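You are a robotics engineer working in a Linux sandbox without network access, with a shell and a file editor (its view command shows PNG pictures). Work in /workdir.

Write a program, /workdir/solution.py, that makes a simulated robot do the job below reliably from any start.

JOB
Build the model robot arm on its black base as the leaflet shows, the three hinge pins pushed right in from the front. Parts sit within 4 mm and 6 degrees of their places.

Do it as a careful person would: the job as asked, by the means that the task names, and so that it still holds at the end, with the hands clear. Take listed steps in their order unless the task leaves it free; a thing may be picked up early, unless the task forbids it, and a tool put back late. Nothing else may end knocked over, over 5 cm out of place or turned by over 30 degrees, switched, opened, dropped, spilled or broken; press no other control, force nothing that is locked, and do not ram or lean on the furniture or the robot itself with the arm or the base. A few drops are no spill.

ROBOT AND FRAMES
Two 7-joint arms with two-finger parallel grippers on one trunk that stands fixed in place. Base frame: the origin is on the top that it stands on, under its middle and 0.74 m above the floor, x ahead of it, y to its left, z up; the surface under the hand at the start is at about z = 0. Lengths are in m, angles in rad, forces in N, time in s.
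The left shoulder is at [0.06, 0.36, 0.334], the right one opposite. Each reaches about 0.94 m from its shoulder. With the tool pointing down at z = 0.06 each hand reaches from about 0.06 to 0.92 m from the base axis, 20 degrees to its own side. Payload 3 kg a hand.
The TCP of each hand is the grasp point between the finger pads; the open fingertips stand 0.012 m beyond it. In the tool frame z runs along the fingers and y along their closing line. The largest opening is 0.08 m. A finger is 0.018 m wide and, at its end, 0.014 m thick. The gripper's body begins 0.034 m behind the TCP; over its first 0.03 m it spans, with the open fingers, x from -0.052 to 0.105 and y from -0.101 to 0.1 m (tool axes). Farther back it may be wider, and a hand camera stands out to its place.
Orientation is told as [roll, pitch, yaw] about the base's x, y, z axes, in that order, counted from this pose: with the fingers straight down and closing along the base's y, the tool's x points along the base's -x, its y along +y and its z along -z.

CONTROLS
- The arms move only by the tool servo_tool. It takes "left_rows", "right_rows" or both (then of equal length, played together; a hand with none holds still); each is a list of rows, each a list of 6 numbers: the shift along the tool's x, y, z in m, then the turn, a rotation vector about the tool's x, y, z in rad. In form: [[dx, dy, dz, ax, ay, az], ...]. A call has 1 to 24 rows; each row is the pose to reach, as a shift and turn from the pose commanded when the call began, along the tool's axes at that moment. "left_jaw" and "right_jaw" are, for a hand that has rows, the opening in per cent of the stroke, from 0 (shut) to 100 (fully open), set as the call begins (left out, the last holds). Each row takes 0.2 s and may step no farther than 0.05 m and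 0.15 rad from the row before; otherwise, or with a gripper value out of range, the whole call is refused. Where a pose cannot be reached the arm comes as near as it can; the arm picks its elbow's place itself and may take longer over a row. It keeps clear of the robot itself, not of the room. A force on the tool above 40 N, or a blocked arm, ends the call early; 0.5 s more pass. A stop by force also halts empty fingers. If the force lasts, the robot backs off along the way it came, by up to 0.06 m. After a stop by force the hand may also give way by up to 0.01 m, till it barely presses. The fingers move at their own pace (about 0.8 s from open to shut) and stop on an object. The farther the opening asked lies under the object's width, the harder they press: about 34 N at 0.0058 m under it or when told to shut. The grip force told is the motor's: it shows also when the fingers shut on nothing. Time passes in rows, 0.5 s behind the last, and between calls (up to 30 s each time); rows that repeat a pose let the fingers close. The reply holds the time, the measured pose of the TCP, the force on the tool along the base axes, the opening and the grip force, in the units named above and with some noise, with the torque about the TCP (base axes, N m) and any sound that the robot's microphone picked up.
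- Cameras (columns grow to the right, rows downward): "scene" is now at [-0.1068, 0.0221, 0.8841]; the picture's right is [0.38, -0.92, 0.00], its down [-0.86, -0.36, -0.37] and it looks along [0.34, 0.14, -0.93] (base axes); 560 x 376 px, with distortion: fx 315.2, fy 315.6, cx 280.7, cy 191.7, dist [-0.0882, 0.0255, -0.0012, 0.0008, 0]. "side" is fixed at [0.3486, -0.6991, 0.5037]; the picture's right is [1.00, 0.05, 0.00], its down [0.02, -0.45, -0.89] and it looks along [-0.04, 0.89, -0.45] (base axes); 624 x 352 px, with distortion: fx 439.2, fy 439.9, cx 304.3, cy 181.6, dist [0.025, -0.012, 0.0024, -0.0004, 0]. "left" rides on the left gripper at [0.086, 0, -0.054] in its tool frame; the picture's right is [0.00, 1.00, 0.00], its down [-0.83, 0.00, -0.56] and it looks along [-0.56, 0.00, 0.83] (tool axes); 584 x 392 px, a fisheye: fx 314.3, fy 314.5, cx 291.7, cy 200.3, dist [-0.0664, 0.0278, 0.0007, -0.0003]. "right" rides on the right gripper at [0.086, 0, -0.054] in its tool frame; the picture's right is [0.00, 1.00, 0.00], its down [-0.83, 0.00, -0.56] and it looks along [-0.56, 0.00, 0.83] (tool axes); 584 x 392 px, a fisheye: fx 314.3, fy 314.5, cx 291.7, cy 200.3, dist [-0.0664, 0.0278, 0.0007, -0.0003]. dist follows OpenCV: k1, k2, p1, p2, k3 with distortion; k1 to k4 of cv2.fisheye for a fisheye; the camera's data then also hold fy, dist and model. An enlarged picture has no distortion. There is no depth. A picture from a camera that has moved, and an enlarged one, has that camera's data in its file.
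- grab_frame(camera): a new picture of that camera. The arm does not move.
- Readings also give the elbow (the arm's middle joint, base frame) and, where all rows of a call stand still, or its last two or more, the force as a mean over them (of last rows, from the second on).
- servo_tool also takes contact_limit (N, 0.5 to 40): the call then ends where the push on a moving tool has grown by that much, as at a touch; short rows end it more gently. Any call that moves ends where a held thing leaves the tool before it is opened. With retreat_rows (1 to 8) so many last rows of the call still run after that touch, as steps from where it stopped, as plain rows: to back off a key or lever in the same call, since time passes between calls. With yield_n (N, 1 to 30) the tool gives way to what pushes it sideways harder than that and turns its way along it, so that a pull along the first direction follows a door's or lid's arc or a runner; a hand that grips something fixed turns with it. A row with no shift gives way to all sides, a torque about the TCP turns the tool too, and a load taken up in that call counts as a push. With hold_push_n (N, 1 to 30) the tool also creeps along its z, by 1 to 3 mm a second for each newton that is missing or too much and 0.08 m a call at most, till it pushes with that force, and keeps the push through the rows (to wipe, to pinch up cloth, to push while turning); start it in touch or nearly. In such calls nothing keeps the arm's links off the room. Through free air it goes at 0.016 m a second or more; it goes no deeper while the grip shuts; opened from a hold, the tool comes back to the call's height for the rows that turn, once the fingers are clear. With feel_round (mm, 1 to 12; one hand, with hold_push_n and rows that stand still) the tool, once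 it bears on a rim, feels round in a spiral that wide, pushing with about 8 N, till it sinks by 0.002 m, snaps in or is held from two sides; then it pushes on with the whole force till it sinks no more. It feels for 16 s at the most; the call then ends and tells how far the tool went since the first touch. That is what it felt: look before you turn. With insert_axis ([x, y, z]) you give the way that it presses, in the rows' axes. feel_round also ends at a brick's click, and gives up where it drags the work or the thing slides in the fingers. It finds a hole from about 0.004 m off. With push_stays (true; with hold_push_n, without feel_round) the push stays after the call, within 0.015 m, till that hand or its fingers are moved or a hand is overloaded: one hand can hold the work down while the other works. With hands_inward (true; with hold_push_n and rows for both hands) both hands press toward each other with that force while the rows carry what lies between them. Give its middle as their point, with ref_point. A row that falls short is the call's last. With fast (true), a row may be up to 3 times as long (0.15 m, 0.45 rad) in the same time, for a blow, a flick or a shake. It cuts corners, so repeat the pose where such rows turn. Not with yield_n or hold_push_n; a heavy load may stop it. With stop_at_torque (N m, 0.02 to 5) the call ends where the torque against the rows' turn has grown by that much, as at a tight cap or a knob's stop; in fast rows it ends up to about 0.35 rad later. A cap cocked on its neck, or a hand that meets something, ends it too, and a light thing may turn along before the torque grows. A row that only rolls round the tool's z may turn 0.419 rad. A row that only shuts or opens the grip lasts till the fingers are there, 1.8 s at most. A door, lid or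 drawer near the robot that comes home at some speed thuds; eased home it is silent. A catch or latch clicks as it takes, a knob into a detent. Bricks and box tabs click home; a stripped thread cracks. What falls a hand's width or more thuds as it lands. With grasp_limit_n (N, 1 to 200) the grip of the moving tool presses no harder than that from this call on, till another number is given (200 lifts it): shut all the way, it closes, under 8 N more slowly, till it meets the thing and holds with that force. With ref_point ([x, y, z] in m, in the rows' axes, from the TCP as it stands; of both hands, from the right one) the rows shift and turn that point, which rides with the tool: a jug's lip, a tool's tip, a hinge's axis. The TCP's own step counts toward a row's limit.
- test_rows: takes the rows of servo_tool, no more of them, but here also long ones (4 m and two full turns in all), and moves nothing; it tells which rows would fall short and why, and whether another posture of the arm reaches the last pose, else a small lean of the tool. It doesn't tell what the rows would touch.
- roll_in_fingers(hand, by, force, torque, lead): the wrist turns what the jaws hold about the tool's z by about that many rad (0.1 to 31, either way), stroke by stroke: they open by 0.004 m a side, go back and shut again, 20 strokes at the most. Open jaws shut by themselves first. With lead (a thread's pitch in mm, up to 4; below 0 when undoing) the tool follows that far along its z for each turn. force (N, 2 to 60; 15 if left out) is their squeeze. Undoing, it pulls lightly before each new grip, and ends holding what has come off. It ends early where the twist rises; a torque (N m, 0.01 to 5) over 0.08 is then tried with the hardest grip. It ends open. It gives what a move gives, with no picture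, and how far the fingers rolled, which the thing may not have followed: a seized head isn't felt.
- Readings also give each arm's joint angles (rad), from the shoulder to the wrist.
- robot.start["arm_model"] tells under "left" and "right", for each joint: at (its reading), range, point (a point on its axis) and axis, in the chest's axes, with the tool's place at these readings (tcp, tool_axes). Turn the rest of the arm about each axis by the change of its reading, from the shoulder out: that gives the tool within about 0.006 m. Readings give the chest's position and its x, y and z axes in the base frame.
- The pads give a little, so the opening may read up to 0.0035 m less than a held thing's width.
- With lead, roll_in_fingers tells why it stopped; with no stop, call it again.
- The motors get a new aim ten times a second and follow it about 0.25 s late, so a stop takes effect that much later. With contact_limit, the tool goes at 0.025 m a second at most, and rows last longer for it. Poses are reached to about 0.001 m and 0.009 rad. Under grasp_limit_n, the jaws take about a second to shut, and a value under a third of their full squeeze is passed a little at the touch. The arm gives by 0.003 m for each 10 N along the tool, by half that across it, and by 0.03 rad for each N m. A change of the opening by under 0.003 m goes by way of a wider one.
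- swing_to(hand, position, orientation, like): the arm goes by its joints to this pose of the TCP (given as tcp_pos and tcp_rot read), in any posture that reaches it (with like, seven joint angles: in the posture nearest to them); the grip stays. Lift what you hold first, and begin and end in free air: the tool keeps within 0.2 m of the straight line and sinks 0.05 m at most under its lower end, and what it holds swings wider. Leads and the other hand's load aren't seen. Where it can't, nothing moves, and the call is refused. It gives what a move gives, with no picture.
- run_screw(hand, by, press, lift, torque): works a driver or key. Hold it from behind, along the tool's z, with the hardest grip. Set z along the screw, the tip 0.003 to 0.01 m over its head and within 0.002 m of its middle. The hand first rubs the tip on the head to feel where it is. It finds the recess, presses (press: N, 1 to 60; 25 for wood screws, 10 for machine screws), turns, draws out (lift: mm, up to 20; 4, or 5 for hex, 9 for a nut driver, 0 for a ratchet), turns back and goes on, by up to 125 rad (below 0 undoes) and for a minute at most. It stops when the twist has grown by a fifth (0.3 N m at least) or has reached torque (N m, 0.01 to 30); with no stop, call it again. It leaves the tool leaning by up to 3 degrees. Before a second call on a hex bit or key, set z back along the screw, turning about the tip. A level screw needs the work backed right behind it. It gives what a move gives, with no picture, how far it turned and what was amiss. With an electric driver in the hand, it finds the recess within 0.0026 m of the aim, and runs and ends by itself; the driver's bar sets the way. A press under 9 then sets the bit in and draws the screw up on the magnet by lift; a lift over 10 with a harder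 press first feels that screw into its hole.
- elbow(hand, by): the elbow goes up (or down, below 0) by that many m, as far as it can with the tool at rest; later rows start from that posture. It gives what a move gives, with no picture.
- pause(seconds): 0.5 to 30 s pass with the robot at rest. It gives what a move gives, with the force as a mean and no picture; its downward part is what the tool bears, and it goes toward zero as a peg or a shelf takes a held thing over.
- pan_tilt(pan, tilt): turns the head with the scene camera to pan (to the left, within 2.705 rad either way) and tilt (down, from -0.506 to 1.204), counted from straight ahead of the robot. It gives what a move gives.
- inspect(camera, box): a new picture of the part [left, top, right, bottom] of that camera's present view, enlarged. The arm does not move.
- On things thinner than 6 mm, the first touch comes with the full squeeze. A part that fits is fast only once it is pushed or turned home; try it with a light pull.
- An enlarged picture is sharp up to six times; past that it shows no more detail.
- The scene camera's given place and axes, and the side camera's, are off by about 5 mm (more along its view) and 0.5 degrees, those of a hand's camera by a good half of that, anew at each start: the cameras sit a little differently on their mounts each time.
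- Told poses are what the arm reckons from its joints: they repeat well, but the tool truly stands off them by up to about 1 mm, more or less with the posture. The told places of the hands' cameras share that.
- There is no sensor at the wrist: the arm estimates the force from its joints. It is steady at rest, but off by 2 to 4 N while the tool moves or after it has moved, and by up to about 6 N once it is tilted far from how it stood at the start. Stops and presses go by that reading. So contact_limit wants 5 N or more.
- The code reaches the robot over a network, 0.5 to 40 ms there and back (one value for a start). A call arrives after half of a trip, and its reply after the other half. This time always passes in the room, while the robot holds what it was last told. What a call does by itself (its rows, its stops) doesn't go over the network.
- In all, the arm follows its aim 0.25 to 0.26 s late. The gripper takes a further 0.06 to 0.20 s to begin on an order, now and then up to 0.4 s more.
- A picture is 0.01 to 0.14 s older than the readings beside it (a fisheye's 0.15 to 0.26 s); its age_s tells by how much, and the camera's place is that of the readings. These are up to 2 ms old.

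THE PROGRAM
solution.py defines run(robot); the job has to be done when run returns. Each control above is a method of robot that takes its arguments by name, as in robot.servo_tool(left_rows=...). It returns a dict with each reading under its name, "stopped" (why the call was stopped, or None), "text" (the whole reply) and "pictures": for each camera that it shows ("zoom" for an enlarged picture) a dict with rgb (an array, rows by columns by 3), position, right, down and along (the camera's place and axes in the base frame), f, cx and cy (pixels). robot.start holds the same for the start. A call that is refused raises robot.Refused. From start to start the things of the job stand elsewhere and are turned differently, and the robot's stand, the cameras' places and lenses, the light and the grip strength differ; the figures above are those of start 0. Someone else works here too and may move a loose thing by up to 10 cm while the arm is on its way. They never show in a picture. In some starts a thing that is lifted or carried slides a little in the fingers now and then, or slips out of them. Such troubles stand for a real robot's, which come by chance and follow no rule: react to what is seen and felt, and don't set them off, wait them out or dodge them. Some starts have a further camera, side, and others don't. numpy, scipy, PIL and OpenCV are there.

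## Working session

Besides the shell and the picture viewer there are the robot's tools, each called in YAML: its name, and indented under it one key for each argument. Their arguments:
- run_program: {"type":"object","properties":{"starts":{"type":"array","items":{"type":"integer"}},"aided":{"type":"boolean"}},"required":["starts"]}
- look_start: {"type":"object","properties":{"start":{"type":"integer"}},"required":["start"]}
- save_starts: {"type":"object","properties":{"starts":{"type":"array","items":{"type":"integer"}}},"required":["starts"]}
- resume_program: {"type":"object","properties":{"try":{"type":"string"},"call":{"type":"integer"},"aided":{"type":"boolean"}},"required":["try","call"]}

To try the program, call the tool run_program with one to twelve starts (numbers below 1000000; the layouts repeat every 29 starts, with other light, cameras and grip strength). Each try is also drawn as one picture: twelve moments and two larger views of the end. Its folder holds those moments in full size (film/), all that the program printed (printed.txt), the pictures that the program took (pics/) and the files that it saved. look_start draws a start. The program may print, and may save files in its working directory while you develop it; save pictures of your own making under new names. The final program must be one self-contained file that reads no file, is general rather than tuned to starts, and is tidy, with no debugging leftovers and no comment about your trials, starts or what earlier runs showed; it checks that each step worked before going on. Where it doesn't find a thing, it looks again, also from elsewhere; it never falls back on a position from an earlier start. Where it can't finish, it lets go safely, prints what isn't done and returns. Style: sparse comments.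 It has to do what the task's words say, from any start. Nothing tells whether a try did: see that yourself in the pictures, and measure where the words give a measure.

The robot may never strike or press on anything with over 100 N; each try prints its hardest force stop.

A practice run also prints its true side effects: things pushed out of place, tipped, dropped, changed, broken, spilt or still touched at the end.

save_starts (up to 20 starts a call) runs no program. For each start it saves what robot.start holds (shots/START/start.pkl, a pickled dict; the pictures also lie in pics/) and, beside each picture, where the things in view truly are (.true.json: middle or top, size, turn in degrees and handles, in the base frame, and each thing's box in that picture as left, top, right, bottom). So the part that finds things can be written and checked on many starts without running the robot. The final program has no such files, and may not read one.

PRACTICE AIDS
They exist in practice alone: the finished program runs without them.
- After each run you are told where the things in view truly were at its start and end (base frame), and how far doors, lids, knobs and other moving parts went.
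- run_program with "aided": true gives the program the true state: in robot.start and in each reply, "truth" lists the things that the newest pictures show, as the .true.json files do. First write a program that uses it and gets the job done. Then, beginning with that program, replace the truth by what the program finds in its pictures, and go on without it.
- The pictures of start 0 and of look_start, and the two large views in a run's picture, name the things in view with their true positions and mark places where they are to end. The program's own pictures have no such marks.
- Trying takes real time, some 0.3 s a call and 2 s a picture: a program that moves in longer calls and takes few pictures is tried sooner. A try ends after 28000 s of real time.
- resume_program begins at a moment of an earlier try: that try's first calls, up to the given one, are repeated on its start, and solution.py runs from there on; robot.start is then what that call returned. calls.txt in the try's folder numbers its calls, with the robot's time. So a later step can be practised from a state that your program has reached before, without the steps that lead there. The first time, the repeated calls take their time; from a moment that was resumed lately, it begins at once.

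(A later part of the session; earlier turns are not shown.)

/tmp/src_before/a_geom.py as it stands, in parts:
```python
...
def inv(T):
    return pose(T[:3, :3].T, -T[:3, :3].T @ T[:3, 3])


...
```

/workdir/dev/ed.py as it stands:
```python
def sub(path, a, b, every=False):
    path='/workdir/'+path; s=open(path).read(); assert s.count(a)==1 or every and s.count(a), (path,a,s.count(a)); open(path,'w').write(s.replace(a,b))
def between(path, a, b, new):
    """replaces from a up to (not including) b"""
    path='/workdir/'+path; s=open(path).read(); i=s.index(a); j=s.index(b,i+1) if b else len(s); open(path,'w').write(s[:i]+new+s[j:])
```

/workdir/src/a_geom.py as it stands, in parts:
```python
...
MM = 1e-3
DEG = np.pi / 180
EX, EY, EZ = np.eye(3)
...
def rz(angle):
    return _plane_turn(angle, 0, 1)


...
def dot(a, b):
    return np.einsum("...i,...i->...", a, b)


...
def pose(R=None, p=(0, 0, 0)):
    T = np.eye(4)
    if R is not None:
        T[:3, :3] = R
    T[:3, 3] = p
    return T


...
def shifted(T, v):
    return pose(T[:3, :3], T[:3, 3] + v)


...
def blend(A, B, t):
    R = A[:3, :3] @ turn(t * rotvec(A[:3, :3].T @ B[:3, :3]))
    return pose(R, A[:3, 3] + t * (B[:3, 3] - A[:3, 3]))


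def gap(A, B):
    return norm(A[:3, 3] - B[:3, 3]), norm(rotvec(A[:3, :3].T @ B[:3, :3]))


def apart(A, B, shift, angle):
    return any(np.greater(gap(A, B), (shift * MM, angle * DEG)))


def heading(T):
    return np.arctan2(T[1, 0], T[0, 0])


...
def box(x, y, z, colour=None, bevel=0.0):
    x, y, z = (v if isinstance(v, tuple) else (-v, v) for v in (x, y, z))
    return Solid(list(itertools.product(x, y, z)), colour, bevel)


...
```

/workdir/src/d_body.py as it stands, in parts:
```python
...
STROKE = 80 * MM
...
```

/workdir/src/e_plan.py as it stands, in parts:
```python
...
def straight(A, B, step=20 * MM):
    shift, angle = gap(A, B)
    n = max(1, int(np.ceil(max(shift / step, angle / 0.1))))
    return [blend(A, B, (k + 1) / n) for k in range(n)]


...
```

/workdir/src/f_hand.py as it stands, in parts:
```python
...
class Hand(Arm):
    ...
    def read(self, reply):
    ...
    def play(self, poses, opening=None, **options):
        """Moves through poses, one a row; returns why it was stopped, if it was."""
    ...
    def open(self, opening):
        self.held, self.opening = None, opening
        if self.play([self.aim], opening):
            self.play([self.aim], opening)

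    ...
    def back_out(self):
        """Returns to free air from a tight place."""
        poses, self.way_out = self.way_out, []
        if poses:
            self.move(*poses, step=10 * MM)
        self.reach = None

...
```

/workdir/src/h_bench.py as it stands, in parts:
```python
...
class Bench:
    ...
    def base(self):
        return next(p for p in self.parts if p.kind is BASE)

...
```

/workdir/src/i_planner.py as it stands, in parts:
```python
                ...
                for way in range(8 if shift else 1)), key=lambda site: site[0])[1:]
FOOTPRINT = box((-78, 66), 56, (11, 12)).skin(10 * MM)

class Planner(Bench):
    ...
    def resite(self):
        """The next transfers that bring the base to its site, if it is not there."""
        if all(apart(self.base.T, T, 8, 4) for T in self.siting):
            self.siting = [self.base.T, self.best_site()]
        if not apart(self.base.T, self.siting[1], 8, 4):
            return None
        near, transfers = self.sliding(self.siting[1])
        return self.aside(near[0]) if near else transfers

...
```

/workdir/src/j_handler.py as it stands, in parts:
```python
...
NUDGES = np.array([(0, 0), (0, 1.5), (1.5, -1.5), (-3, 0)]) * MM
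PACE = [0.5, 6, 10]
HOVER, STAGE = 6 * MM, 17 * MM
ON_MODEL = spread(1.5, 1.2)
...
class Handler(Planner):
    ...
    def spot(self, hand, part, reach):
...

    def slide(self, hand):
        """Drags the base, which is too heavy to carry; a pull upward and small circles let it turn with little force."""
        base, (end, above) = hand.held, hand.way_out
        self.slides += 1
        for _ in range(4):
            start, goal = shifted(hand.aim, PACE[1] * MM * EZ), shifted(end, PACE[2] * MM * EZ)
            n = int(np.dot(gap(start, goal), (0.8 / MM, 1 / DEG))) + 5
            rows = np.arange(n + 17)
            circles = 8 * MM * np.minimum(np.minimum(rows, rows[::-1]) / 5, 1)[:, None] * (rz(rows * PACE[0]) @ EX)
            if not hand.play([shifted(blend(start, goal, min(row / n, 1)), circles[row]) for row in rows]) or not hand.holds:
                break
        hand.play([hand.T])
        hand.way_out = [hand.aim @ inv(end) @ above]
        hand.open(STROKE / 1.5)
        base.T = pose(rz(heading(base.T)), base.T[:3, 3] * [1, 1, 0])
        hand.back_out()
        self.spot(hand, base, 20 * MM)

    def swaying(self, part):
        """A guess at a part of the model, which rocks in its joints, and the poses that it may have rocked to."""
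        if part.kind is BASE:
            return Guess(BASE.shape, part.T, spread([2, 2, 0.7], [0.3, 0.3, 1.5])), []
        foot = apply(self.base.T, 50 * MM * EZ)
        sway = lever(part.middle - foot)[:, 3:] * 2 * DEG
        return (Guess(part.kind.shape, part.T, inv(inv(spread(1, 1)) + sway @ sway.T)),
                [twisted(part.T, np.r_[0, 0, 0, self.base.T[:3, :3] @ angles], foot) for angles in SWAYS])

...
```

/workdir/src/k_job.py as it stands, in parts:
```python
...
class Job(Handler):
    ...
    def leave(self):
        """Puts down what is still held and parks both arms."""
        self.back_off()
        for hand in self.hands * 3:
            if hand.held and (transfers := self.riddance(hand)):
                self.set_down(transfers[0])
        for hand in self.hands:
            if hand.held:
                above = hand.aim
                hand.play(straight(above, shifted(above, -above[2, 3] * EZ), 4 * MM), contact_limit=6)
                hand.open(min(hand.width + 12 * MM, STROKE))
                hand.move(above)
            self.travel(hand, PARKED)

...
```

run_program:
  starts: [12,17,6]
  aided: true

```text
start 12: the program ran to its end; ended at 350 s after 202 calls; force stops 14, the hardest at 40 N; side effects: none; picture: runs/033_start12/film.png
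truly, at the start (base frame, m): model base middle [0.3, 0.085, 0.032], turned 0.0 degrees; dial ring middle [0.136, 0.056, 0.005], turned 128.0 degrees; turret middle [0.207, 0.299, 0.035], turned 71.0 degrees; lower arm middle [0.367, 0.223, 0.01], turned -92.0 degrees; elbow housing middle [0.371, 0.321, 0.045], turned 161.0 degrees; forearm middle [0.443, 0.085, 0.016], turned -84.0 degrees; wrist housing middle [0.204, -0.078, 0.018], turned -122.0 degrees; hinge pin middle [0.32, -0.088, 0.014], turned -111.0 degrees; hinge pin middle [0.301, -0.135, 0.014], turned -111.0 degrees; hinge pin middle [0.284, -0.181, 0.014], turned -111.0 degrees; axis motor middle [0.497, -0.299, 0.02], turned 150.0 degrees; axis motor middle [0.517, -0.137, 0.02], turned 48.0 degrees; axis motor middle [0.455, -0.022, 0.02], turned 166.0 degrees; tool flange middle [0.317, -0.018, 0.018], turned -29.0 degrees; stylus middle [0.405, -0.297, 0.046], turned -90.0 degrees; leaflet middle [0.641, 0.119, 0.133], turned -93.0 degrees
truly, at the end (base frame, m): model base middle [0.293, 0.082, 0.032], turned 0.0 degrees; dial ring middle [0.136, 0.056, 0.005], turned 128.0 degrees; turret middle [0.207, 0.299, 0.035], turned 71.0 degrees; lower arm middle [0.367, 0.223, 0.01], turned -92.0 degrees; elbow housing middle [0.371, 0.321, 0.045], turned 161.0 degrees; forearm middle [0.443, 0.085, 0.016], turned -84.0 degrees; wrist housing middle [0.204, -0.078, 0.018], turned -122.0 degrees; hinge pin middle [0.32, -0.088, 0.014], turned -111.0 degrees; hinge pin middle [0.301, -0.135, 0.014], turned -111.0 degrees; hinge pin middle [0.284, -0.181, 0.014], turned -111.0 degrees; axis motor middle [0.497, -0.299, 0.02], turned 150.0 degrees; axis motor middle [0.517, -0.137, 0.02], turned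 48.0 degrees; axis motor middle [0.455, -0.022, 0.02], turned 166.0 degrees; tool flange middle [0.317, -0.018, 0.018], turned -29.0 degrees; stylus middle [0.405, -0.297, 0.046], turned -90.0 degrees

start 17: the program ran to its end; ended at 361 s after 212 calls; force stops 0; side effects: none; picture: runs/033_start17/film.png
truly, at the start (base frame, m): model base middle [0.294, 0.408, 0.032], turned -91.0 degrees; dial ring middle [0.243, 0.609, 0.005], turned 85.0 degrees; turret middle [0.163, 0.51, 0.035], turned -173.0 degrees; lower arm middle [0.378, 0.591, 0.01], turned -100.0 degrees; elbow housing middle [0.324, 0.758, 0.045], turned -157.0 degrees; forearm middle [0.009, 0.185, 0.016], turned 118.0 degrees; wrist housing middle [0.219, -0.024, 0.018], turned -14.0 degrees; hinge pin middle [0.34, 0.21, 0.014], turned -97.0 degrees; hinge pin middle [0.333, 0.159, 0.014], turned -97.0 degrees; hinge pin middle [0.327, 0.11, 0.014], turned -97.0 degrees; axis motor middle [0.396, 0.498, 0.02], turned 22.0 degrees; axis motor middle [0.219, 0.275, 0.02], turned -27.0 degrees; axis motor middle [0.151, 0.252, 0.02], turned 87.0 degrees; tool flange middle [0.154, 0.2, 0.018], turned 103.0 degrees; stylus middle [0.421, 0.005, 0.046], turned -86.0 degrees; leaflet middle [0.569, 0.43, 0.133], turned -86.0 degrees
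truly, at the end (base frame, m): model base middle [0.289, 0.402, 0.032], turned -91.0 degrees; dial ring middle [0.243, 0.609, 0.005], turned 85.0 degrees; turret middle [0.163, 0.51, 0.035], turned -173.0 degrees; lower arm middle [0.378, 0.591, 0.01], turned -100.0 degrees; elbow housing middle [0.324, 0.758, 0.045], turned -157.0 degrees; forearm middle [0.009, 0.185, 0.016], turned 118.0 degrees; wrist housing middle [0.219, -0.024, 0.018], turned -14.0 degrees; hinge pin middle [0.34, 0.21, 0.014], turned -97.0 degrees; hinge pin middle [0.333, 0.159, 0.014], turned -97.0 degrees; hinge pin middle [0.327, 0.11, 0.014], turned -97.0 degrees; axis motor middle [0.396, 0.498, 0.02], turned 22.0 degrees; axis motor middle [0.219, 0.275, 0.02], turned -27.0 degrees; axis motor middle [0.151, 0.252, 0.02], turned 87.0 degrees; tool flange middle [0.154, 0.2, 0.018], turned 103.0 degrees; stylus middle [0.421, 0.005, 0.046], turned -86.0 degrees

start 6: the program ran to its end; ended at 361 s after 207 calls; force stops 7, the hardest at 40 N; side effects: none; picture: runs/033_start6/film.png
truly, at the start (base frame, m): model base middle [0.392, 0.197, 0.032], turned -180.0 degrees; dial ring middle [0.323, 0.459, 0.005], turned 6.0 degrees; turret middle [0.169, 0.249, 0.035], turned -15.0 degrees; lower arm middle [0.393, 0.316, 0.01], turned -59.0 degrees; elbow housing middle [0.183, 0.436, 0.045], turned 105.0 degrees; forearm middle [0.177, 0.087, 0.016], turned 3.0 degrees; wrist housing middle [0.241, 0.014, 0.018], turned -12.0 degrees; hinge pin middle [0.335, -0.016, 0.014], turned -90.0 degrees; hinge pin middle [0.335, -0.067, 0.014], turned -90.0 degrees; hinge pin middle [0.335, -0.116, 0.014], turned -90.0 degrees; axis motor middle [0.37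, -0.263, 0.02], turned -57.0 degrees; axis motor middle [0.551, -0.053, 0.02], turned -66.0 degrees; axis motor middle [0.255, -0.179, 0.02], turned -171.0 degrees; tool flange middle [0.28, 0.163, 0.018], turned 2.0 degrees; stylus middle [0.415, -0.189, 0.046], turned -90.0 degrees; leaflet middle [0.628, 0.215, 0.133], turned -84.0 degrees
truly, at the end (base frame, m): model base middle [0.392, 0.2, 0.032], turned -180.0 degrees; dial ring middle [0.323, 0.459, 0.005], turned 6.0 degrees; turret middle [0.169, 0.249, 0.035], turned -15.0 degrees; lower arm middle [0.393, 0.316, 0.01], turned -59.0 degrees; elbow housing middle [0.183, 0.436, 0.045], turned 105.0 degrees; forearm middle [0.177, 0.087, 0.016], turned 3.0 degrees; wrist housing middle [0.241, 0.014, 0.018], turned -12.0 degrees; hinge pin middle [0.335, -0.016, 0.014], turned -90.0 degrees; hinge pin middle [0.335, -0.067, 0.014], turned -90.0 degrees; hinge pin middle [0.335, -0.116, 0.014], turned -90.0 degrees; axis motor middle [0.37, -0.263, 0.02], turned -57.0 degrees; axis motor middle [0.551, -0.053, 0.02], turned -66.0 degrees; axis motor middle [0.255, -0.179, 0.02], turned -171.0 degrees; tool flange middle [0.28, 0.163, 0.018], turned 2.0 degrees; stylus middle [0.415, -0.189, 0.046], turned -90.0 degrees
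```

```bash
cd /workdir && for s in 12 17 6; do echo == $s; grep -E "SLIDE|RESULT|MISHAP|try|play .* 24 .*w 0.0[0-3]|play .*stop|force" runs/033_start$s/log.txt | cut -c1-150; done
```

```text
== 12
 17/1.6 try -55 45 3
 17/1.6 SLIDE (0.5, 6, 10) 0 0.066 -54.934
 17/1.9 play right 24 {} err [-4.45  0.17 -3.03 -0.75  5.76 13.84] F [-10.5  -0.1  -5.5] M [-0.16, 0.05, -0.1] w 0.024  
 17/2.0 play right 24 {} err [ 12.27  -0.82  -3.87   1.03   2.62 234.81] F [-0.9  0.  -0.4] M [-0.18, -0.06, -0.13] w 0.024 stopped in row 4 (right ha
 17/2.0 play right 24 {} err [-4.5   1.13 -2.18  7.56  5.46 12.44] F [-11.2   1.3  -5.5] M [0.07, 0.03, -0.02] w 0.024  
 17/2.1 play right 24 {} err [-3.7   4.22 -0.9   5.06  2.01  8.38] F [-7.3 10.8 -5.8] M [-0.07, 0.25, -0.04] w 0.024  
 17/2.2 play right 24 {} err [10.48  8.38 -0.75 -5.91 -3.06 52.3 ] F [-1.1 -3.6 -0.9] M [0.0, -0.15, -0.14] w 0.024 stopped in row 20 (right hand): th
 17/2.2 play right 24 {} err [ 1.07  2.04  0.75 -0.16  5.21 52.8 ] F [-3.  -5.5 -1.6] M [0.16, 0.02, -0.15] w 0.024 stopped in row 14 (right hand): th
 17/2.3 play right 24 {} err [-4.84  3.45  1.7   8.08  2.37  3.75] F [-13.9   4.1   0.7] M [-0.12, -0.14, 0.05] w 0.024  
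 17/2.4 RESULT [5.79 0.02 0.37 0.19 0.07 0.34] wrong [ 0.5  0.2 -0.4]
 17/2.4 SLIDE (0.5, 6, 10) 0 -54.598 0.066
 17/2.6 play right 24 {} err [-4.38  0.78 -2.58  0.08  1.42  0.67] F [-10.6   2.4  -7.8] M [-0.38, 0.02, -0.5] w 0.024  
 17/2.7 play right 24 {} err [-3.16  2.34 -2.01  1.09  1.89 -0.22] F [-8.9  6.9 -4.9] M [-0.03, -0.15, -0.33] w 0.024  
 17/2.8 play right 24 {} err [-2.08  3.11 -1.36  1.19 -1.08 -3.1 ] F [-3.8 10.3 -7.7] M [-0.18, 0.15, -0.1] w 0.024  
 17/2.8 play right 24 {} err [ 11.43   1.92  -1.69  -1.99   9.07 -42.87] F [-2.9 -2.8 -1.2] M [-0.27, -0.07, -0.09] w 0.024 stopped in row 19 (right h
 17/2.9 play right 24 {} err [-5.66  1.75 -0.46  0.81  4.03  4.13] F [-17.3   2.8  -0.2] M [-0.12, -0.11, -0.3] w 0.024  
 17/3.0 RESULT [-5.55 -3.18 -0.16  0.04  0.6   0.65] wrong [0.4 1.2 0.1]
 17/3.0 SLIDE (0.5, 7, 14) 0 0.720 -54.934
 17/3.2 play right 24 {} err [-4.96  0.75 -3.2  -0.98  4.64 13.14] F [-10.1  -0.8  -7.7] M [0.14, 0.12, -0.03] w 0.024  
 17/3.3 play right 24 {} err [ 8.31  3.25 -3.03  0.49  2.77 98.97] F [-3.  -4.4 -0.7] M [0.14, -0.38, -0.02] w 0.024 stopped in row 17 (right hand): t
 17/3.4 play right 24 {} err [-4.5   2.8  -1.06  0.55  2.99 13.75] F [-12.3   1.5  -7.1] M [0.02, 0.06, -0.09] w 0.024  
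 17/3.4 play right 24 {} err [-4.24  6.16  0.6   9.63 -4.62 14.77] F [-10.6  10.9  -4. ] M [-0.09, -0.04, -0.14] w 0.024  
 17/3.5 play right 24 {} err [ 9.84  8.28  0.56 -6.03  4.18 10.74] F [-3.8 -7.4 -2.3] M [0.02, -0.26, -0.2] w 0.024 stopped in row 19 (right hand): th
 17/3.6 play right 24 {} err [-3.95  3.08  1.2   6.67  7.02  4.77] F [-12.3   2.1   1.1] M [-0.31, 0.15, -0.17] w 0.024  
 17/3.6 play right 6 {} err [ 2.44 -1.79  1.15 -6.01  4.2   2.74] F [-3.5 -7.  -2.5] M [-0.03, -0.09, -0.25] w 0.024 stopped in row 5 (right hand): th
 17/3.7 play right 24 {} err [-5.45  4.05  1.85 10.75  9.91  6.77] F [-15.4   2.7   0.9] M [-0.11, 0.14, -0.19] w 0.024  
 17/3.8 RESULT [ 1.26 -0.54  0.3   0.15  0.06  0.59] wrong [ 1.1 -0.2 -0.3]
 18/3.8 SLIDE (0.5, 7, 14) 0 -54.345 0.066
 18/4.0 play right 24 {} err [-3.61  1.02 -2.66  2.53  2.81 -1.99] F [ -7.7   2.  -10.7] M [-0.02, 0.21, -0.28] w 0.024  
 18/4.0 play right 24 {} err [   0.25    6.46   -2.47   -0.49    3.47 -101.45] F [-2.7 -5.2 -0.9] M [-0.04, -0.26, -0.26] w 0.024 stopped in row 15 (r
 18/4.1 play right 24 {} err [-4.38  1.91 -0.37  2.09  3.31 -3.99] F [-15.1   0.   -3. ] M [-0.31, 0.01, -0.31] w 0.024  
 18/4.1 play right 24 {} err [  -1.52    6.95    0.45   -2.89   13.49 -119.43] F [-2.  -5.9 -2.3] M [-0.08, 0.21, 0.04] w 0.024 stopped in row 15 (rig
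 18/4.2 play right 24 {} err [  -8.72    2.42    6.99    0.95   10.05 -120.81] F [-1.  -1.2  1.6] M [-0.31, -0.06, -0.21] w 0.000 stopped in row 12 (r
 18/4.3 RESULT [-12.32   0.73   0.91   0.15   0.66  -7.97] wrong [ 1.1 -0.5 -1. ]
 18/4.3 SLIDE (0.35, 6, 12) 0 -7.907 -54.934
 18/4.5 play right 24 {} err [ 2.73 -2.85 -3.17 -2.04 -2.48 -2.37] F [ 7.9 -7.1 -5.5] M [0.11, 0.05, -0.17] w 0.024  
 18/4.6 play right 24 {} err [ 0.31  3.04 -2.05 -1.37 -3.61  5.86] F [ 3.6  9.2 -8. ] M [-0.1, 0.37, 0.03] w 0.024  
 18/4.6 play right 24 {} err [  1.86  -8.91  -2.93   2.33   5.3  198.08] F [-1.6 -2.6 -1.2] M [-0.02, 0.08, -0.1] w 0.024 stopped in row 7 (right hand
 18/4.7 play right 24 {} err [  6.83 -16.06  -1.75   1.53   4.7   72.58] F [-3.9 -4.9 -0.9] M [-0.08, -0.13, -0.11] w 0.024 stopped in row 19 (right h
 18/4.7 play right 24 {} err [ 8.88 -6.5   0.36 -5.67  1.56 21.02] F [-1.5 -6.  -2.2] M [0.02, -0.07, 0.1] w 0.024 stopped in row 23 (right hand): the
 18/4.8 play right 24 {} err [ 6.36 -6.85  2.19  0.85  3.72  7.18] F [-3.1 -6.5 -1.9] M [0.15, -0.25, -0.15] w 0.024 stopped in row 22 (right hand): t
 18/4.9 RESULT [5.02 0.38 0.65 0.07 0.04 0.62] wrong [ 0.3 -0.2 -0.7]
 18/4.9 SLIDE (0.35, 6, 12) 0 -54.316 0.066
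 18/5.1 play right 24 {} err [  3.12  -1.73  -3.38  -3.75  -0.78 -10.95] F [ 7.6 -3.9 -7.8] M [-0.04, -0.02, -0.27] w 0.024  
 18/5.2 play right 24 {} err [-1.97  3.7  -1.83  1.87  1.04 -5.89] F [-4.  10.2 -8.3] M [-0.21, 0.31, -0.49] w 0.024  
 18/5.3 play right 24 {} err [-4.26 -1.97 -1.56 -1.29  8.2  -2.82] F [-13.6  -7.8  -3.3] M [0.21, 0.09, -0.1] w 0.024  
 18/5.3 play right 24 {} err [  4.32  -2.36  -2.01  -1.17  -5.4  -11.36] F [ 9.4 -5.1 -5.9] M [0.06, -0.3, -0.24] w 0.024  
 18/5.4 RESULT [-6.89 -3.72 -0.12  0.08  0.59  0.19] wrong [0.7 0.7 0.1]
== 17
 23/2.1 try -55 45 0
 23/2.1 SLIDE (0.5, 6, 10) 0 -91.001 -146.001
 23/2.4 play right 24 {} err [-5.26  0.55 -3.8  -1.49 -0.93  5.88] F [-9.3  1.8 -5.7] M [0.15, -0.18, -0.06] w 0.024  
 23/2.5 play right 24 {} err [-3.61  1.55 -2.88  3.38 -2.16  4.38] F [-6.3  4.  -6.8] M [0.36, -0.06, 0.04] w 0.024  
 23/2.6 play right 24 {} err [-0.92  2.24 -2.46 -0.32  1.16  6.89] F [-0.7  8.7 -8.4] M [-0.15, 0.04, -0.02] w 0.024  
 23/2.6 play right 24 {} err [ 1.73  1.32 -1.33  6.17 -2.76  2.76] F [ 4.   6.8 -6.3] M [-0.16, -0.07, 0.09] w 0.024  
 23/2.8 RESULT [-8.96 -4.7  -0.61 -0.11  0.13  0.43] wrong [0.3 1.4 0.3]
 23/2.8 SLIDE (0.5, 6, 10) 0 -145.568 -91.001
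 24/3.0 play right 24 {} err [-6.14  0.63 -3.72 -3.76  1.01  1.84] F [-10.6  -2.2  -5. ] M [-0.3, -0.02, -0.28] w 0.024  
 24/3.1 play right 24 {} err [-4.4   2.46 -2.93  0.56 -1.35  4.45] F [-6.9  6.4 -8.8] M [-0.19, -0.09, -0.04] w 0.024  
 24/3.2 play right 24 {} err [-1.18  2.91 -1.91  3.   -2.43 -4.29] F [-0.6  8.6 -9. ] M [-0.02, -0.12, -0.09] w 0.024  
 24/3.3 play right 24 {} err [ 2.42  3.05 -0.9   7.07 -4.17 -3.63] F [ 4.2 10.2 -8.8] M [0.14, 0.09, -0.09] w 0.024  
 24/3.4 RESULT [ 3.24 -5.98 -0.27 -0.38  0.18  0.41] wrong [ 1.   0.9 -0.1]
 24/3.4 SLIDE (0.5, 7, 14) 0 -90.592 -146.001
 24/3.6 play right 24 {} err [-4.86  0.54 -5.13 -1.92  2.99  4.28] F [ -8.5   3.6 -10.1] M [0.14, -0.25, -0.02] w 0.024  
 24/3.7 play right 24 {} err [-4.95  1.99 -4.03  2.4  -0.46  9.84] F [-9.3  2.1 -6.3] M [0.32, 0.17, 0.19] w 0.024  
 24/3.7 play right 24 {} err [-1.5   2.29 -2.61  4.05 -0.39  8.11] F [ -1.1   9.  -10.5] M [-0.12, -0.16, 0.16] w 0.024  
 24/3.8 play right 24 {} err [ 2.35  2.13 -1.98  9.98 -8.21  3.12] F [ 3.5  8.2 -8.9] M [0.13, -0.16, 0.08] w 0.024  
 24/3.9 RESULT [-7.04 -0.87 -0.13 -0.25  0.37  0.44] wrong [ 0.3 -0.5 -0.2]
 24/3.9 SLIDE (0.5, 7, 14) 0 -145.563 -91.001
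 24/4.2 play right 24 {} err [-4.73 -0.69 -5.48 -6.97  8.06  0.97] F [-7.8 -0.6 -8.9] M [-0.22, -0.05, 0.0] w 0.024  
 24/4.2 play right 24 {} err [-4.48  1.15 -4.61 -3.6   1.09 -2.31] F [ -3.9   5.1 -12.1] M [-0.04, 0.11, -0.03] w 0.024  
 24/4.3 play right 24 {} err [-1.2   2.19 -4.1   4.05 -1.16 -8.25] F [ -1.9   6.4 -10.7] M [0.07, 0.06, -0.36] w 0.024  
 24/4.4 play right 24 {} err [ 1.88  1.98 -2.8   6.68  0.34 -5.29] F [  3.6   8.2 -10.5] M [0.15, -0.07, -0.21] w 0.024  
 24/4.6 RESULT [ 4.43 -3.84  0.12 -0.3   0.12 -0.13] wrong [-0.3 -0.2 -0.4]
 24/4.6 SLIDE (0.35, 6, 12) 0 -91.130 -146.001
 24/4.8 play right 24 {} err [ 3.63 -2.88 -4.25 -1.76  0.98  6.77] F [ 5.1 -5.1 -5.1] M [-0.23, -0.14, 0.46] w 0.024  
 24/4.9 play right 24 {} err [-1.45  2.1  -3.31 -2.82  0.32  6.25] F [-1.1  7.6 -8.6] M [-0.16, 0.06, 0.2] w 0.024  
 24/5.0 play right 24 {} err [-4.71 -0.54 -2.42 -4.89  8.44  9.77] F [-9.8 -6.9 -4.6] M [-0.02, 0.21, 0.1] w 0.024  
 24/5.0 play right 24 {} err [ 7.29 -1.92 -1.9  -1.94 -1.57  3.49] F [10.3 -6.3 -6.4] M [0.21, 0.14, 0.23] w 0.024  
 24/5.1 RESULT [-8.75 -5.93 -0.41 -0.28  0.36  0.46] wrong [-0.  -0.5  0.1]
 25/5.1 SLIDE (0.35, 6, 12) 0 -145.539 -91.001
 25/5.4 play right 24 {} err [  5.12  -1.72  -4.4    1.47  -2.2  -12.01] F [ 8.4 -3.7 -8.1] M [0.36, -0.01, -0.25] w 0.024  
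 25/5.4 play right 24 {} err [-0.31  2.58 -3.22  7.88 -2.79 -6.34] F [ 1.   9.9 -9.1] M [-0.06, 0.0, -0.31] w 0.024  
 25/5.5 play right 24 {} err [-3.83 -1.87 -2.64 -7.5   3.08 -1.03] F [-9.3 -9.  -6.6] M [0.19, -0.16, -0.03] w 0.024  
 25/5.6 play right 24 {} err [ 7.51 -2.7  -1.85 -5.57  0.21 -1.88] F [10.  -8.6 -7. ] M [0.06, -0.26, 0.03] w 0.024  
 25/5.7 RESULT [-5.07 -5.93  0.08 -0.3   0.12  0.23] wrong [ 0.3 -0.1 -0.4]
== 6
 16/1.5 try 55 45 0
 16/1.5 SLIDE (0.5, 6, 10) 0 -179.817 -124.817
 16/1.9 play left 24 {} err [-1.84 -0.92 -4.34 -4.24  2.61 -2.68] F [ -5.5  -0.7 -13.8] M [0.05, -0.12, -0.33] w 0.024  
 16/2.0 play left 24 {} err [-1.73  0.14 -3.48 -4.85  3.45 -1.68] F [-5.7  4.9 -8. ] M [-0.38, -0.23, 0.03] w 0.024  
 16/2.1 play left 24 {} err [-0.76  1.02 -2.92  0.53 -1.77  0.32] F [-4.3  5.9 -8.9] M [-0.1, 0.23, 0.05] w 0.024  
 16/2.2 play left 24 {} err [ 1.04  3.17 -1.94  0.77 -4.83 -3.66] F [ 1.  10.  -6.8] M [0.21, -0.04, -0.02] w 0.024  
 16/2.3 RESULT [-4.95 -2.12 -0.22  0.3   0.02 -0.11] wrong [ 2.3 -0.1  0. ]
 16/2.3 SLIDE (0.5, 6, 10) 0 -124.928 -179.817
 16/2.6 play left 24 {} err [-1.44  0.18 -3.92 -2.91  1.54  3.65] F [ -5.7   2.5 -11.7] M [-0.41, -0.05, -0.03] w 0.024  
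 16/2.7 play left 24 {} err [-1.43  1.54 -3.42 -2.51  2.14  3.57] F [-8.1  7.9 -1.6] M [-0.14, 0.13, -0.22] w 0.024  
 16/2.7 play left 24 {} err [ 0.63  2.12 -2.83 -1.6   1.97  4.48] F [-2.  10.4 -8.8] M [-0.18, 0.21, -0.14] w 0.024  
 16/2.8 play left 24 {} err [ 1.24  1.46 -2.58  2.01 -3.14  4.15] F [  2.2   5.9 -11.9] M [0.0, 0.11, 0.32] w 0.024  
 16/2.8 play left 13 {} err [-4.31 -4.99 -2.68 -0.02  2.85  1.15] F [-3.2  4.4  2.4] M [0.24, 0.19, 0.13] w 0.024 stopped in row 3 (left hand): the fo
 16/2.9 play left 24 {} err [-12.2    5.4   -2.3   -0.    -1.15   1.15] F [-1.1  3.1  0.5] M [0.03, 0.6, -0.05] w 0.024 stopped in row 9 (left hand): 
 16/2.9 play left 24 {} err [-9.18  0.89 -1.96  1.98  2.86  3.14] F [-1.8  2.9 -3. ] M [-0.16, -0.24, 0.02] w 0.024 stopped in row 12 (left hand): the
 16/3.0 play left 24 {} err [-3.98  0.32 -1.96 -0.02  5.85 -0.85] F [-14.3   4.4  -5.1] M [-0.09, 0.0, -0.11] w 0.024  
 16/3.1 RESULT [ 0.7  -2.49  0.11  0.05  0.14 -0.46] wrong [ 2.   0.2 -0.3]
 17/3.1 SLIDE (0.5, 7, 14) 0 179.724 -124.817
 17/3.3 play left 24 {} err [-0.64  0.26 -0.08  0.55  0.99 -2.79] F [  0.6  -1.6 -25.6] M [0.03, 0.2, -0.06] w 0.024  
 17/3.4 play left 24 {} err [-0.63  0.89  0.63 -0.72 -2.69  1.23] F [ -0.8   0.6 -25.9] M [-0.33, 0.02, -0.02] w 0.024  
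 17/3.5 play left 24 {} err [ 0.03 -0.26 -0.25  3.35  0.39  0.23] F [ -0.5  -0.9 -25.2] M [-0.19, 0.05, -0.07] w 0.024  
 17/3.6 play left 24 {} err [-1.07  0.47 -0.23  1.43 -2.56 -4.74] F [  0.9  -1.5 -24.9] M [-0.03, 0.23, 0.07] w 0.024  
 17/3.8 RESULT [-2.76  1.86 -0.16  0.34 -0.08 -0.34] wrong [ 2.1 -0.  -0.1]
 17/3.8 SLIDE (0.5, 7, 14) 0 -125.156 -179.817
 17/4.0 play left 24 {} err [-0.39  0.11 -5.84 -2.64  1.19  1.13] F [ -0.2  -1.  -20.4] M [-0.06, 0.22, -0.09] w 0.024  
 17/4.1 play left 24 {} err [-0.33 -0.27 -0.06  1.4   5.2  -0.66] F [ -0.3  -0.6 -25.9] M [-0.22, -0.01, 0.09] w 0.024  
 17/4.2 play left 24 {} err [-0.64  0.33  0.21  0.81  4.64  2.53] F [  0.6   0.4 -26.6] M [-0.15, 0.02, -0.04] w 0.024  
 17/4.3 play left 24 {} err [-0.62 -0.02  0.53 -2.59  0.9  -1.79] F [  0.5   0.4 -25.4] M [0.1, 0.1, -0.02] w 0.024  
 17/4.5 RESULT [-3.35 -1.2  -0.22  0.08  0.12 -0.22] wrong [ 2.  -1.1  0. ]
 17/4.5 SLIDE (0.35, 6, 12) 0 179.965 -124.817
 17/4.7 play left 24 {} err [  -8.52  -14.54   -5.77   -2.49   -1.18 -101.83] F [-3.3  4.3  1.6] M [0.03, 0.37, -0.16] w 0.024 stopped in row 15 (left
 17/4.8 play left 24 {} err [ 0.21  0.88 -5.34 -1.02 -0.13 -2.09] F [  3.4  -0.5 -17. ] M [0.04, -0.19, -0.31] w 0.024  
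 17/4.8 play left 24 {} err [-1.75  0.88 -4.81 -0.97  7.24 -3.57] F [  0.8   0.9 -24.2] M [0.03, 0.36, 0.11] w 0.024  
 17/4.9 play left 24 {} err [-1.69 -1.45 -4.6  -4.33  3.18 -9.99] F [ -4.5  -4.7 -12.9] M [-0.14, 0.01, -0.29] w 0.024  
 17/5.0 play left 24 {} err [ -10.57   -2.03   -4.3     3.75   -3.42 -100.68] F [-4.5  0.5 -2. ] M [0.38, 0.01, 0.13] w 0.024 stopped in row 10 (left 
 17/5.0 play left 24 {} err [-12.64   0.18  -3.91   4.02  -4.75 -61.68] F [-2.2  1.3 -1.3] M [0.35, 0.3, 0.18] w 0.024 stopped in row 11 (left hand): 
 17/5.1 play left 24 {} err [ 3.35 -1.94 -2.34 -1.09 -3.4  -5.67] F [  8.6  -4.5 -11.4] M [0.25, -0.03, 0.1] w 0.024  
 17/5.2 RESULT [ 1.62 -4.44  0.07  0.42 -0.13 -0.57] wrong [ 1.8 -0.7 -0.3]
 17/5.2 SLIDE (0.35, 6, 12) 0 -125.391 -179.817
 17/5.4 play left 24 {} err [ 2.08  0.25 -4.32 -0.92  0.04  2.19] F [  7.9  -1.3 -14. ] M [0.14, 0.04, 0.16] w 0.024  
 17/5.5 play left 24 {} err [ 0.72  2.73 -3.58  2.08 -5.76 10.22] F [-2.6  8.5 -9.5] M [0.09, -0.04, 0.15] w 0.024  
 17/5.6 play left 24 {} err [-1.25 -1.76 -3.36 -1.93  4.11  6.26] F [ -3.7  -6.6 -11.4] M [0.06, -0.02, 0.48] w 0.024  
 17/5.7 play left 24 {} err [ 3.04 -1.09 -2.92 -1.24 -5.74  2.29] F [  8.9  -4.2 -11. ] M [0.37, -0.08, 0.25] w 0.024  
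 17/5.7 play left 18 {} err [-1.32 -7.17 -3.05 -1.25  5.21 -1.12] F [-3.4  4.3 -0.9] M [-0.09, -0.06, 0.38] w 0.024 stopped in row 10 (left hand): the
 17/5.8 play left 24 {} err [ 3.46 -0.05 -1.95  0.76 -3.79 -2.31] F [ 8.7 -1.8 -8. ] M [0.37, 0.18, 0.04] w 0.024  
 17/5.9 RESULT [-2.15  2.95 -0.24  0.02 -0.06  0.1 ] wrong [ 2.9 -0.3  0.1]
```

```bash
cd /workdir && python - <<'E'
exec(open('dev/ed.py').read())
between('src/j_handler.py','    def slide(self, hand):','    def swaying(self, part):','''    def slide(self, hand):
        """Moves the base, too heavy for a safe grip, low over the table; small circles ease the turn where it drags."""
        base, (end, above) = hand.held, hand.way_out
        self.slides += 1
        for _ in range(4):
            start, goal = (at_height(T, end[2, 3] + 8 * MM) for T in (hand.aim, end))
            n = int(np.dot(gap(start, goal), (0.8 / MM, 1 / DEG))) + 5
            rows = np.arange(n + 12)
            circles = 8 * MM * np.minimum(np.minimum(rows, rows[::-1]) / 5, 1)[:, None] * (rz(rows / 2) @ EX)
            if not hand.play([shifted(blend(start, goal, min(row / n, 1)), circles[row]) for row in rows]) or not hand.holds:
                break
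        hand.play(straight(hand.T, at_height(hand.T, end[2, 3]), 1.5 * MM), contact_limit=12)
        hand.way_out = [hand.aim @ inv(end) @ above]
        hand.open(STROKE / 1.5)
        base.T = at_height(pose(rz(heading(base.T)), base.T[:3, 3]), 0)
        hand.back_out()
        self.spot(hand, base, 20 * MM)

''')
sub('src/j_handler.py','PACE = [0.5, 6, 10]\n','')
sub('src/i_planner.py','FOOTPRINT = box((-78, 66), 56,','FOOTPRINT = box((-81, 69), 59,')
sub('src/i_planner.py','if all(apart(self.base.T, T, 8, 4) for T in self.siting):','if all(apart(self.base.T, T, 12, 4) for T in self.siting):')
sub('src/i_planner.py','if not apart(self.base.T, self.siting[1], 8, 4):','if not apart(self.base.T, self.siting[1], 12, 4):')
sub('src/k_job.py','shifted(above, -above[2, 3] * EZ)','at_height(above, 0)')
E
cat src/a_geom.py | sed -n 1,150p
```

```text
"""Builds the model robot arm of the leaflet: find a part, plan a grip, measure it in the hand, fit it, check it."""
import copy
import functools
import heapq
import itertools

import cv2
import numpy as np
from numpy.linalg import inv, norm
from scipy.linalg import block_diag
from scipy.spatial import ConvexHull
from scipy.spatial.transform import Rotation

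MM = 1e-3
DEG = np.pi / 180
EX, EY, EZ = np.eye(3)


# ---------------------------------------------------------------- geometry

def _plane_turn(angle, i, j):
    angle = np.asarray(angle, float)
    R = np.zeros(angle.shape + (3, 3))
    R[..., 3 - i - j, 3 - i - j] = 1
    R[..., i, i] = R[..., j, j] = np.cos(angle)
    R[..., j, i] = np.sin(angle)
    R[..., i, j] = -np.sin(angle)
    return R


def rx(angle):
    return _plane_turn(angle, 1, 2)


def ry(angle):
    return _plane_turn(angle, 2, 0)


def rz(angle):
    return _plane_turn(angle, 0, 1)


def unit(v):
    return v / (norm(v, axis=-1, keepdims=True) + 1e-12)


def dot(a, b):
    return np.einsum("...i,...i->...", a, b)


def turn(rotvec):
    return cv2.Rodrigues(np.array(rotvec, float))[0]


def rotvec(R):
    sine = (R[..., [2, 0, 1], [1, 2, 0]] - R[..., [1, 2, 0], [2, 0, 1]]) / 2
    size = np.sqrt(dot(sine, sine)) + 1e-15
    angle = np.arctan2(size, (np.einsum("...ii", R) - 1) / 2)
    return Rotation.from_matrix(R).as_rotvec() if angle.max() > 3 else sine * (angle / size)[..., None]


def swing_between(a, b):
    axis = np.cross(a, b)
    if norm(axis) < 1e-9:
        axis = np.cross(a, np.eye(3)[np.argmin(abs(a))])
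    return turn(unit(axis) * np.arccos(np.clip(a @ b, -1, 1)))


def pose(R=None, p=(0, 0, 0)):
    T = np.eye(4)
    if R is not None:
        T[:3, :3] = R
    T[:3, 3] = p
    return T


def apply(T, points):
    return points @ T[:3, :3].T + T[:3, 3]


def shifted(T, v):
    return pose(T[:3, :3], T[:3, 3] + v)


def twisted(T, twist, about):
    R = turn(twist[3:])
    return pose(R @ T[:3, :3], about + R @ (T[:3, 3] - about) + twist[:3])


def twist_to(A, B, about):
    """The twist about a point that takes pose A to pose B."""
    D = B @ inv(A)
    return np.r_[apply(D, about) - about, rotvec(D[:3, :3])]


def blend(A, B, t):
    R = A[:3, :3] @ turn(t * rotvec(A[:3, :3].T @ B[:3, :3]))
    return pose(R, A[:3, 3] + t * (B[:3, 3] - A[:3, 3]))


def gap(A, B):
    return norm(A[:3, 3] - B[:3, 3]), norm(rotvec(A[:3, :3].T @ B[:3, :3]))


def apart(A, B, shift, angle):
    return any(np.greater(gap(A, B), (shift * MM, angle * DEG)))


def heading(T):
    return np.arctan2(T[1, 0], T[0, 0])


# ---------------------------------------------------------------- shapes (given in mm)

class Solid:
    """A convex piece of a part."""

    def __init__(self, corners, colour=None, bevel=0.0, rounding=0.0):
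        self.colour, self.bevel, self.rounding = colour, bevel * MM, rounding * MM
        self.hull = ConvexHull(np.asarray(corners, float) * MM)
        self.corners = self.hull.points[self.hull.vertices]
        self.planes = self.hull.equations[np.unique(self.hull.equations.round(6), axis=0, return_index=True)[1]]
        self.middle = (self.corners.min(0) + self.corners.max(0)) / 2
        self.half = self.corners.max(0) - self.middle
        self.radius = norm(self.corners - self.middle, axis=1).max()

    def edges(self):
        hull = self.hull
        for i, (corners, others) in enumerate(zip(hull.simplices, hull.neighbors)):
            for k, j in enumerate(others):
                n1, n2 = hull.equations[i, :3], hull.equations[j, :3]
                if j > i and n1 @ n2 < 1 - 1e-6:
                    a, b = hull.points[np.delete(corners, k)]
                    yield a, b, n1, n2

    def hides(self, points, eye):
        ray = eye - points
        along = np.clip(dot(self.middle - points, ray) / dot(ray, ray), 0, 1)
        near = norm(points + along[:, None] * ray - self.middle, axis=1) < self.radius + MM
        out = points[near] @ self.planes[:, :3].T + self.planes[:, 3] - 0.08 * MM
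        rate = ray[near] @ self.planes[:, :3].T
        t = -out / np.where(abs(rate) < 1e-12, 1e-12, rate)
        hidden = np.zeros(len(points), bool)
        hidden[near] = np.where(rate < 0, t, 0).max(1, initial=0) < np.where(rate >= 0, t, 1).min(1, initial=1)
        return hidden

    def distance(self, points):
        return (points @ self.planes[:, :3].T + self.planes[:, 3]).max(-1)

    def skin(self, spacing):
```

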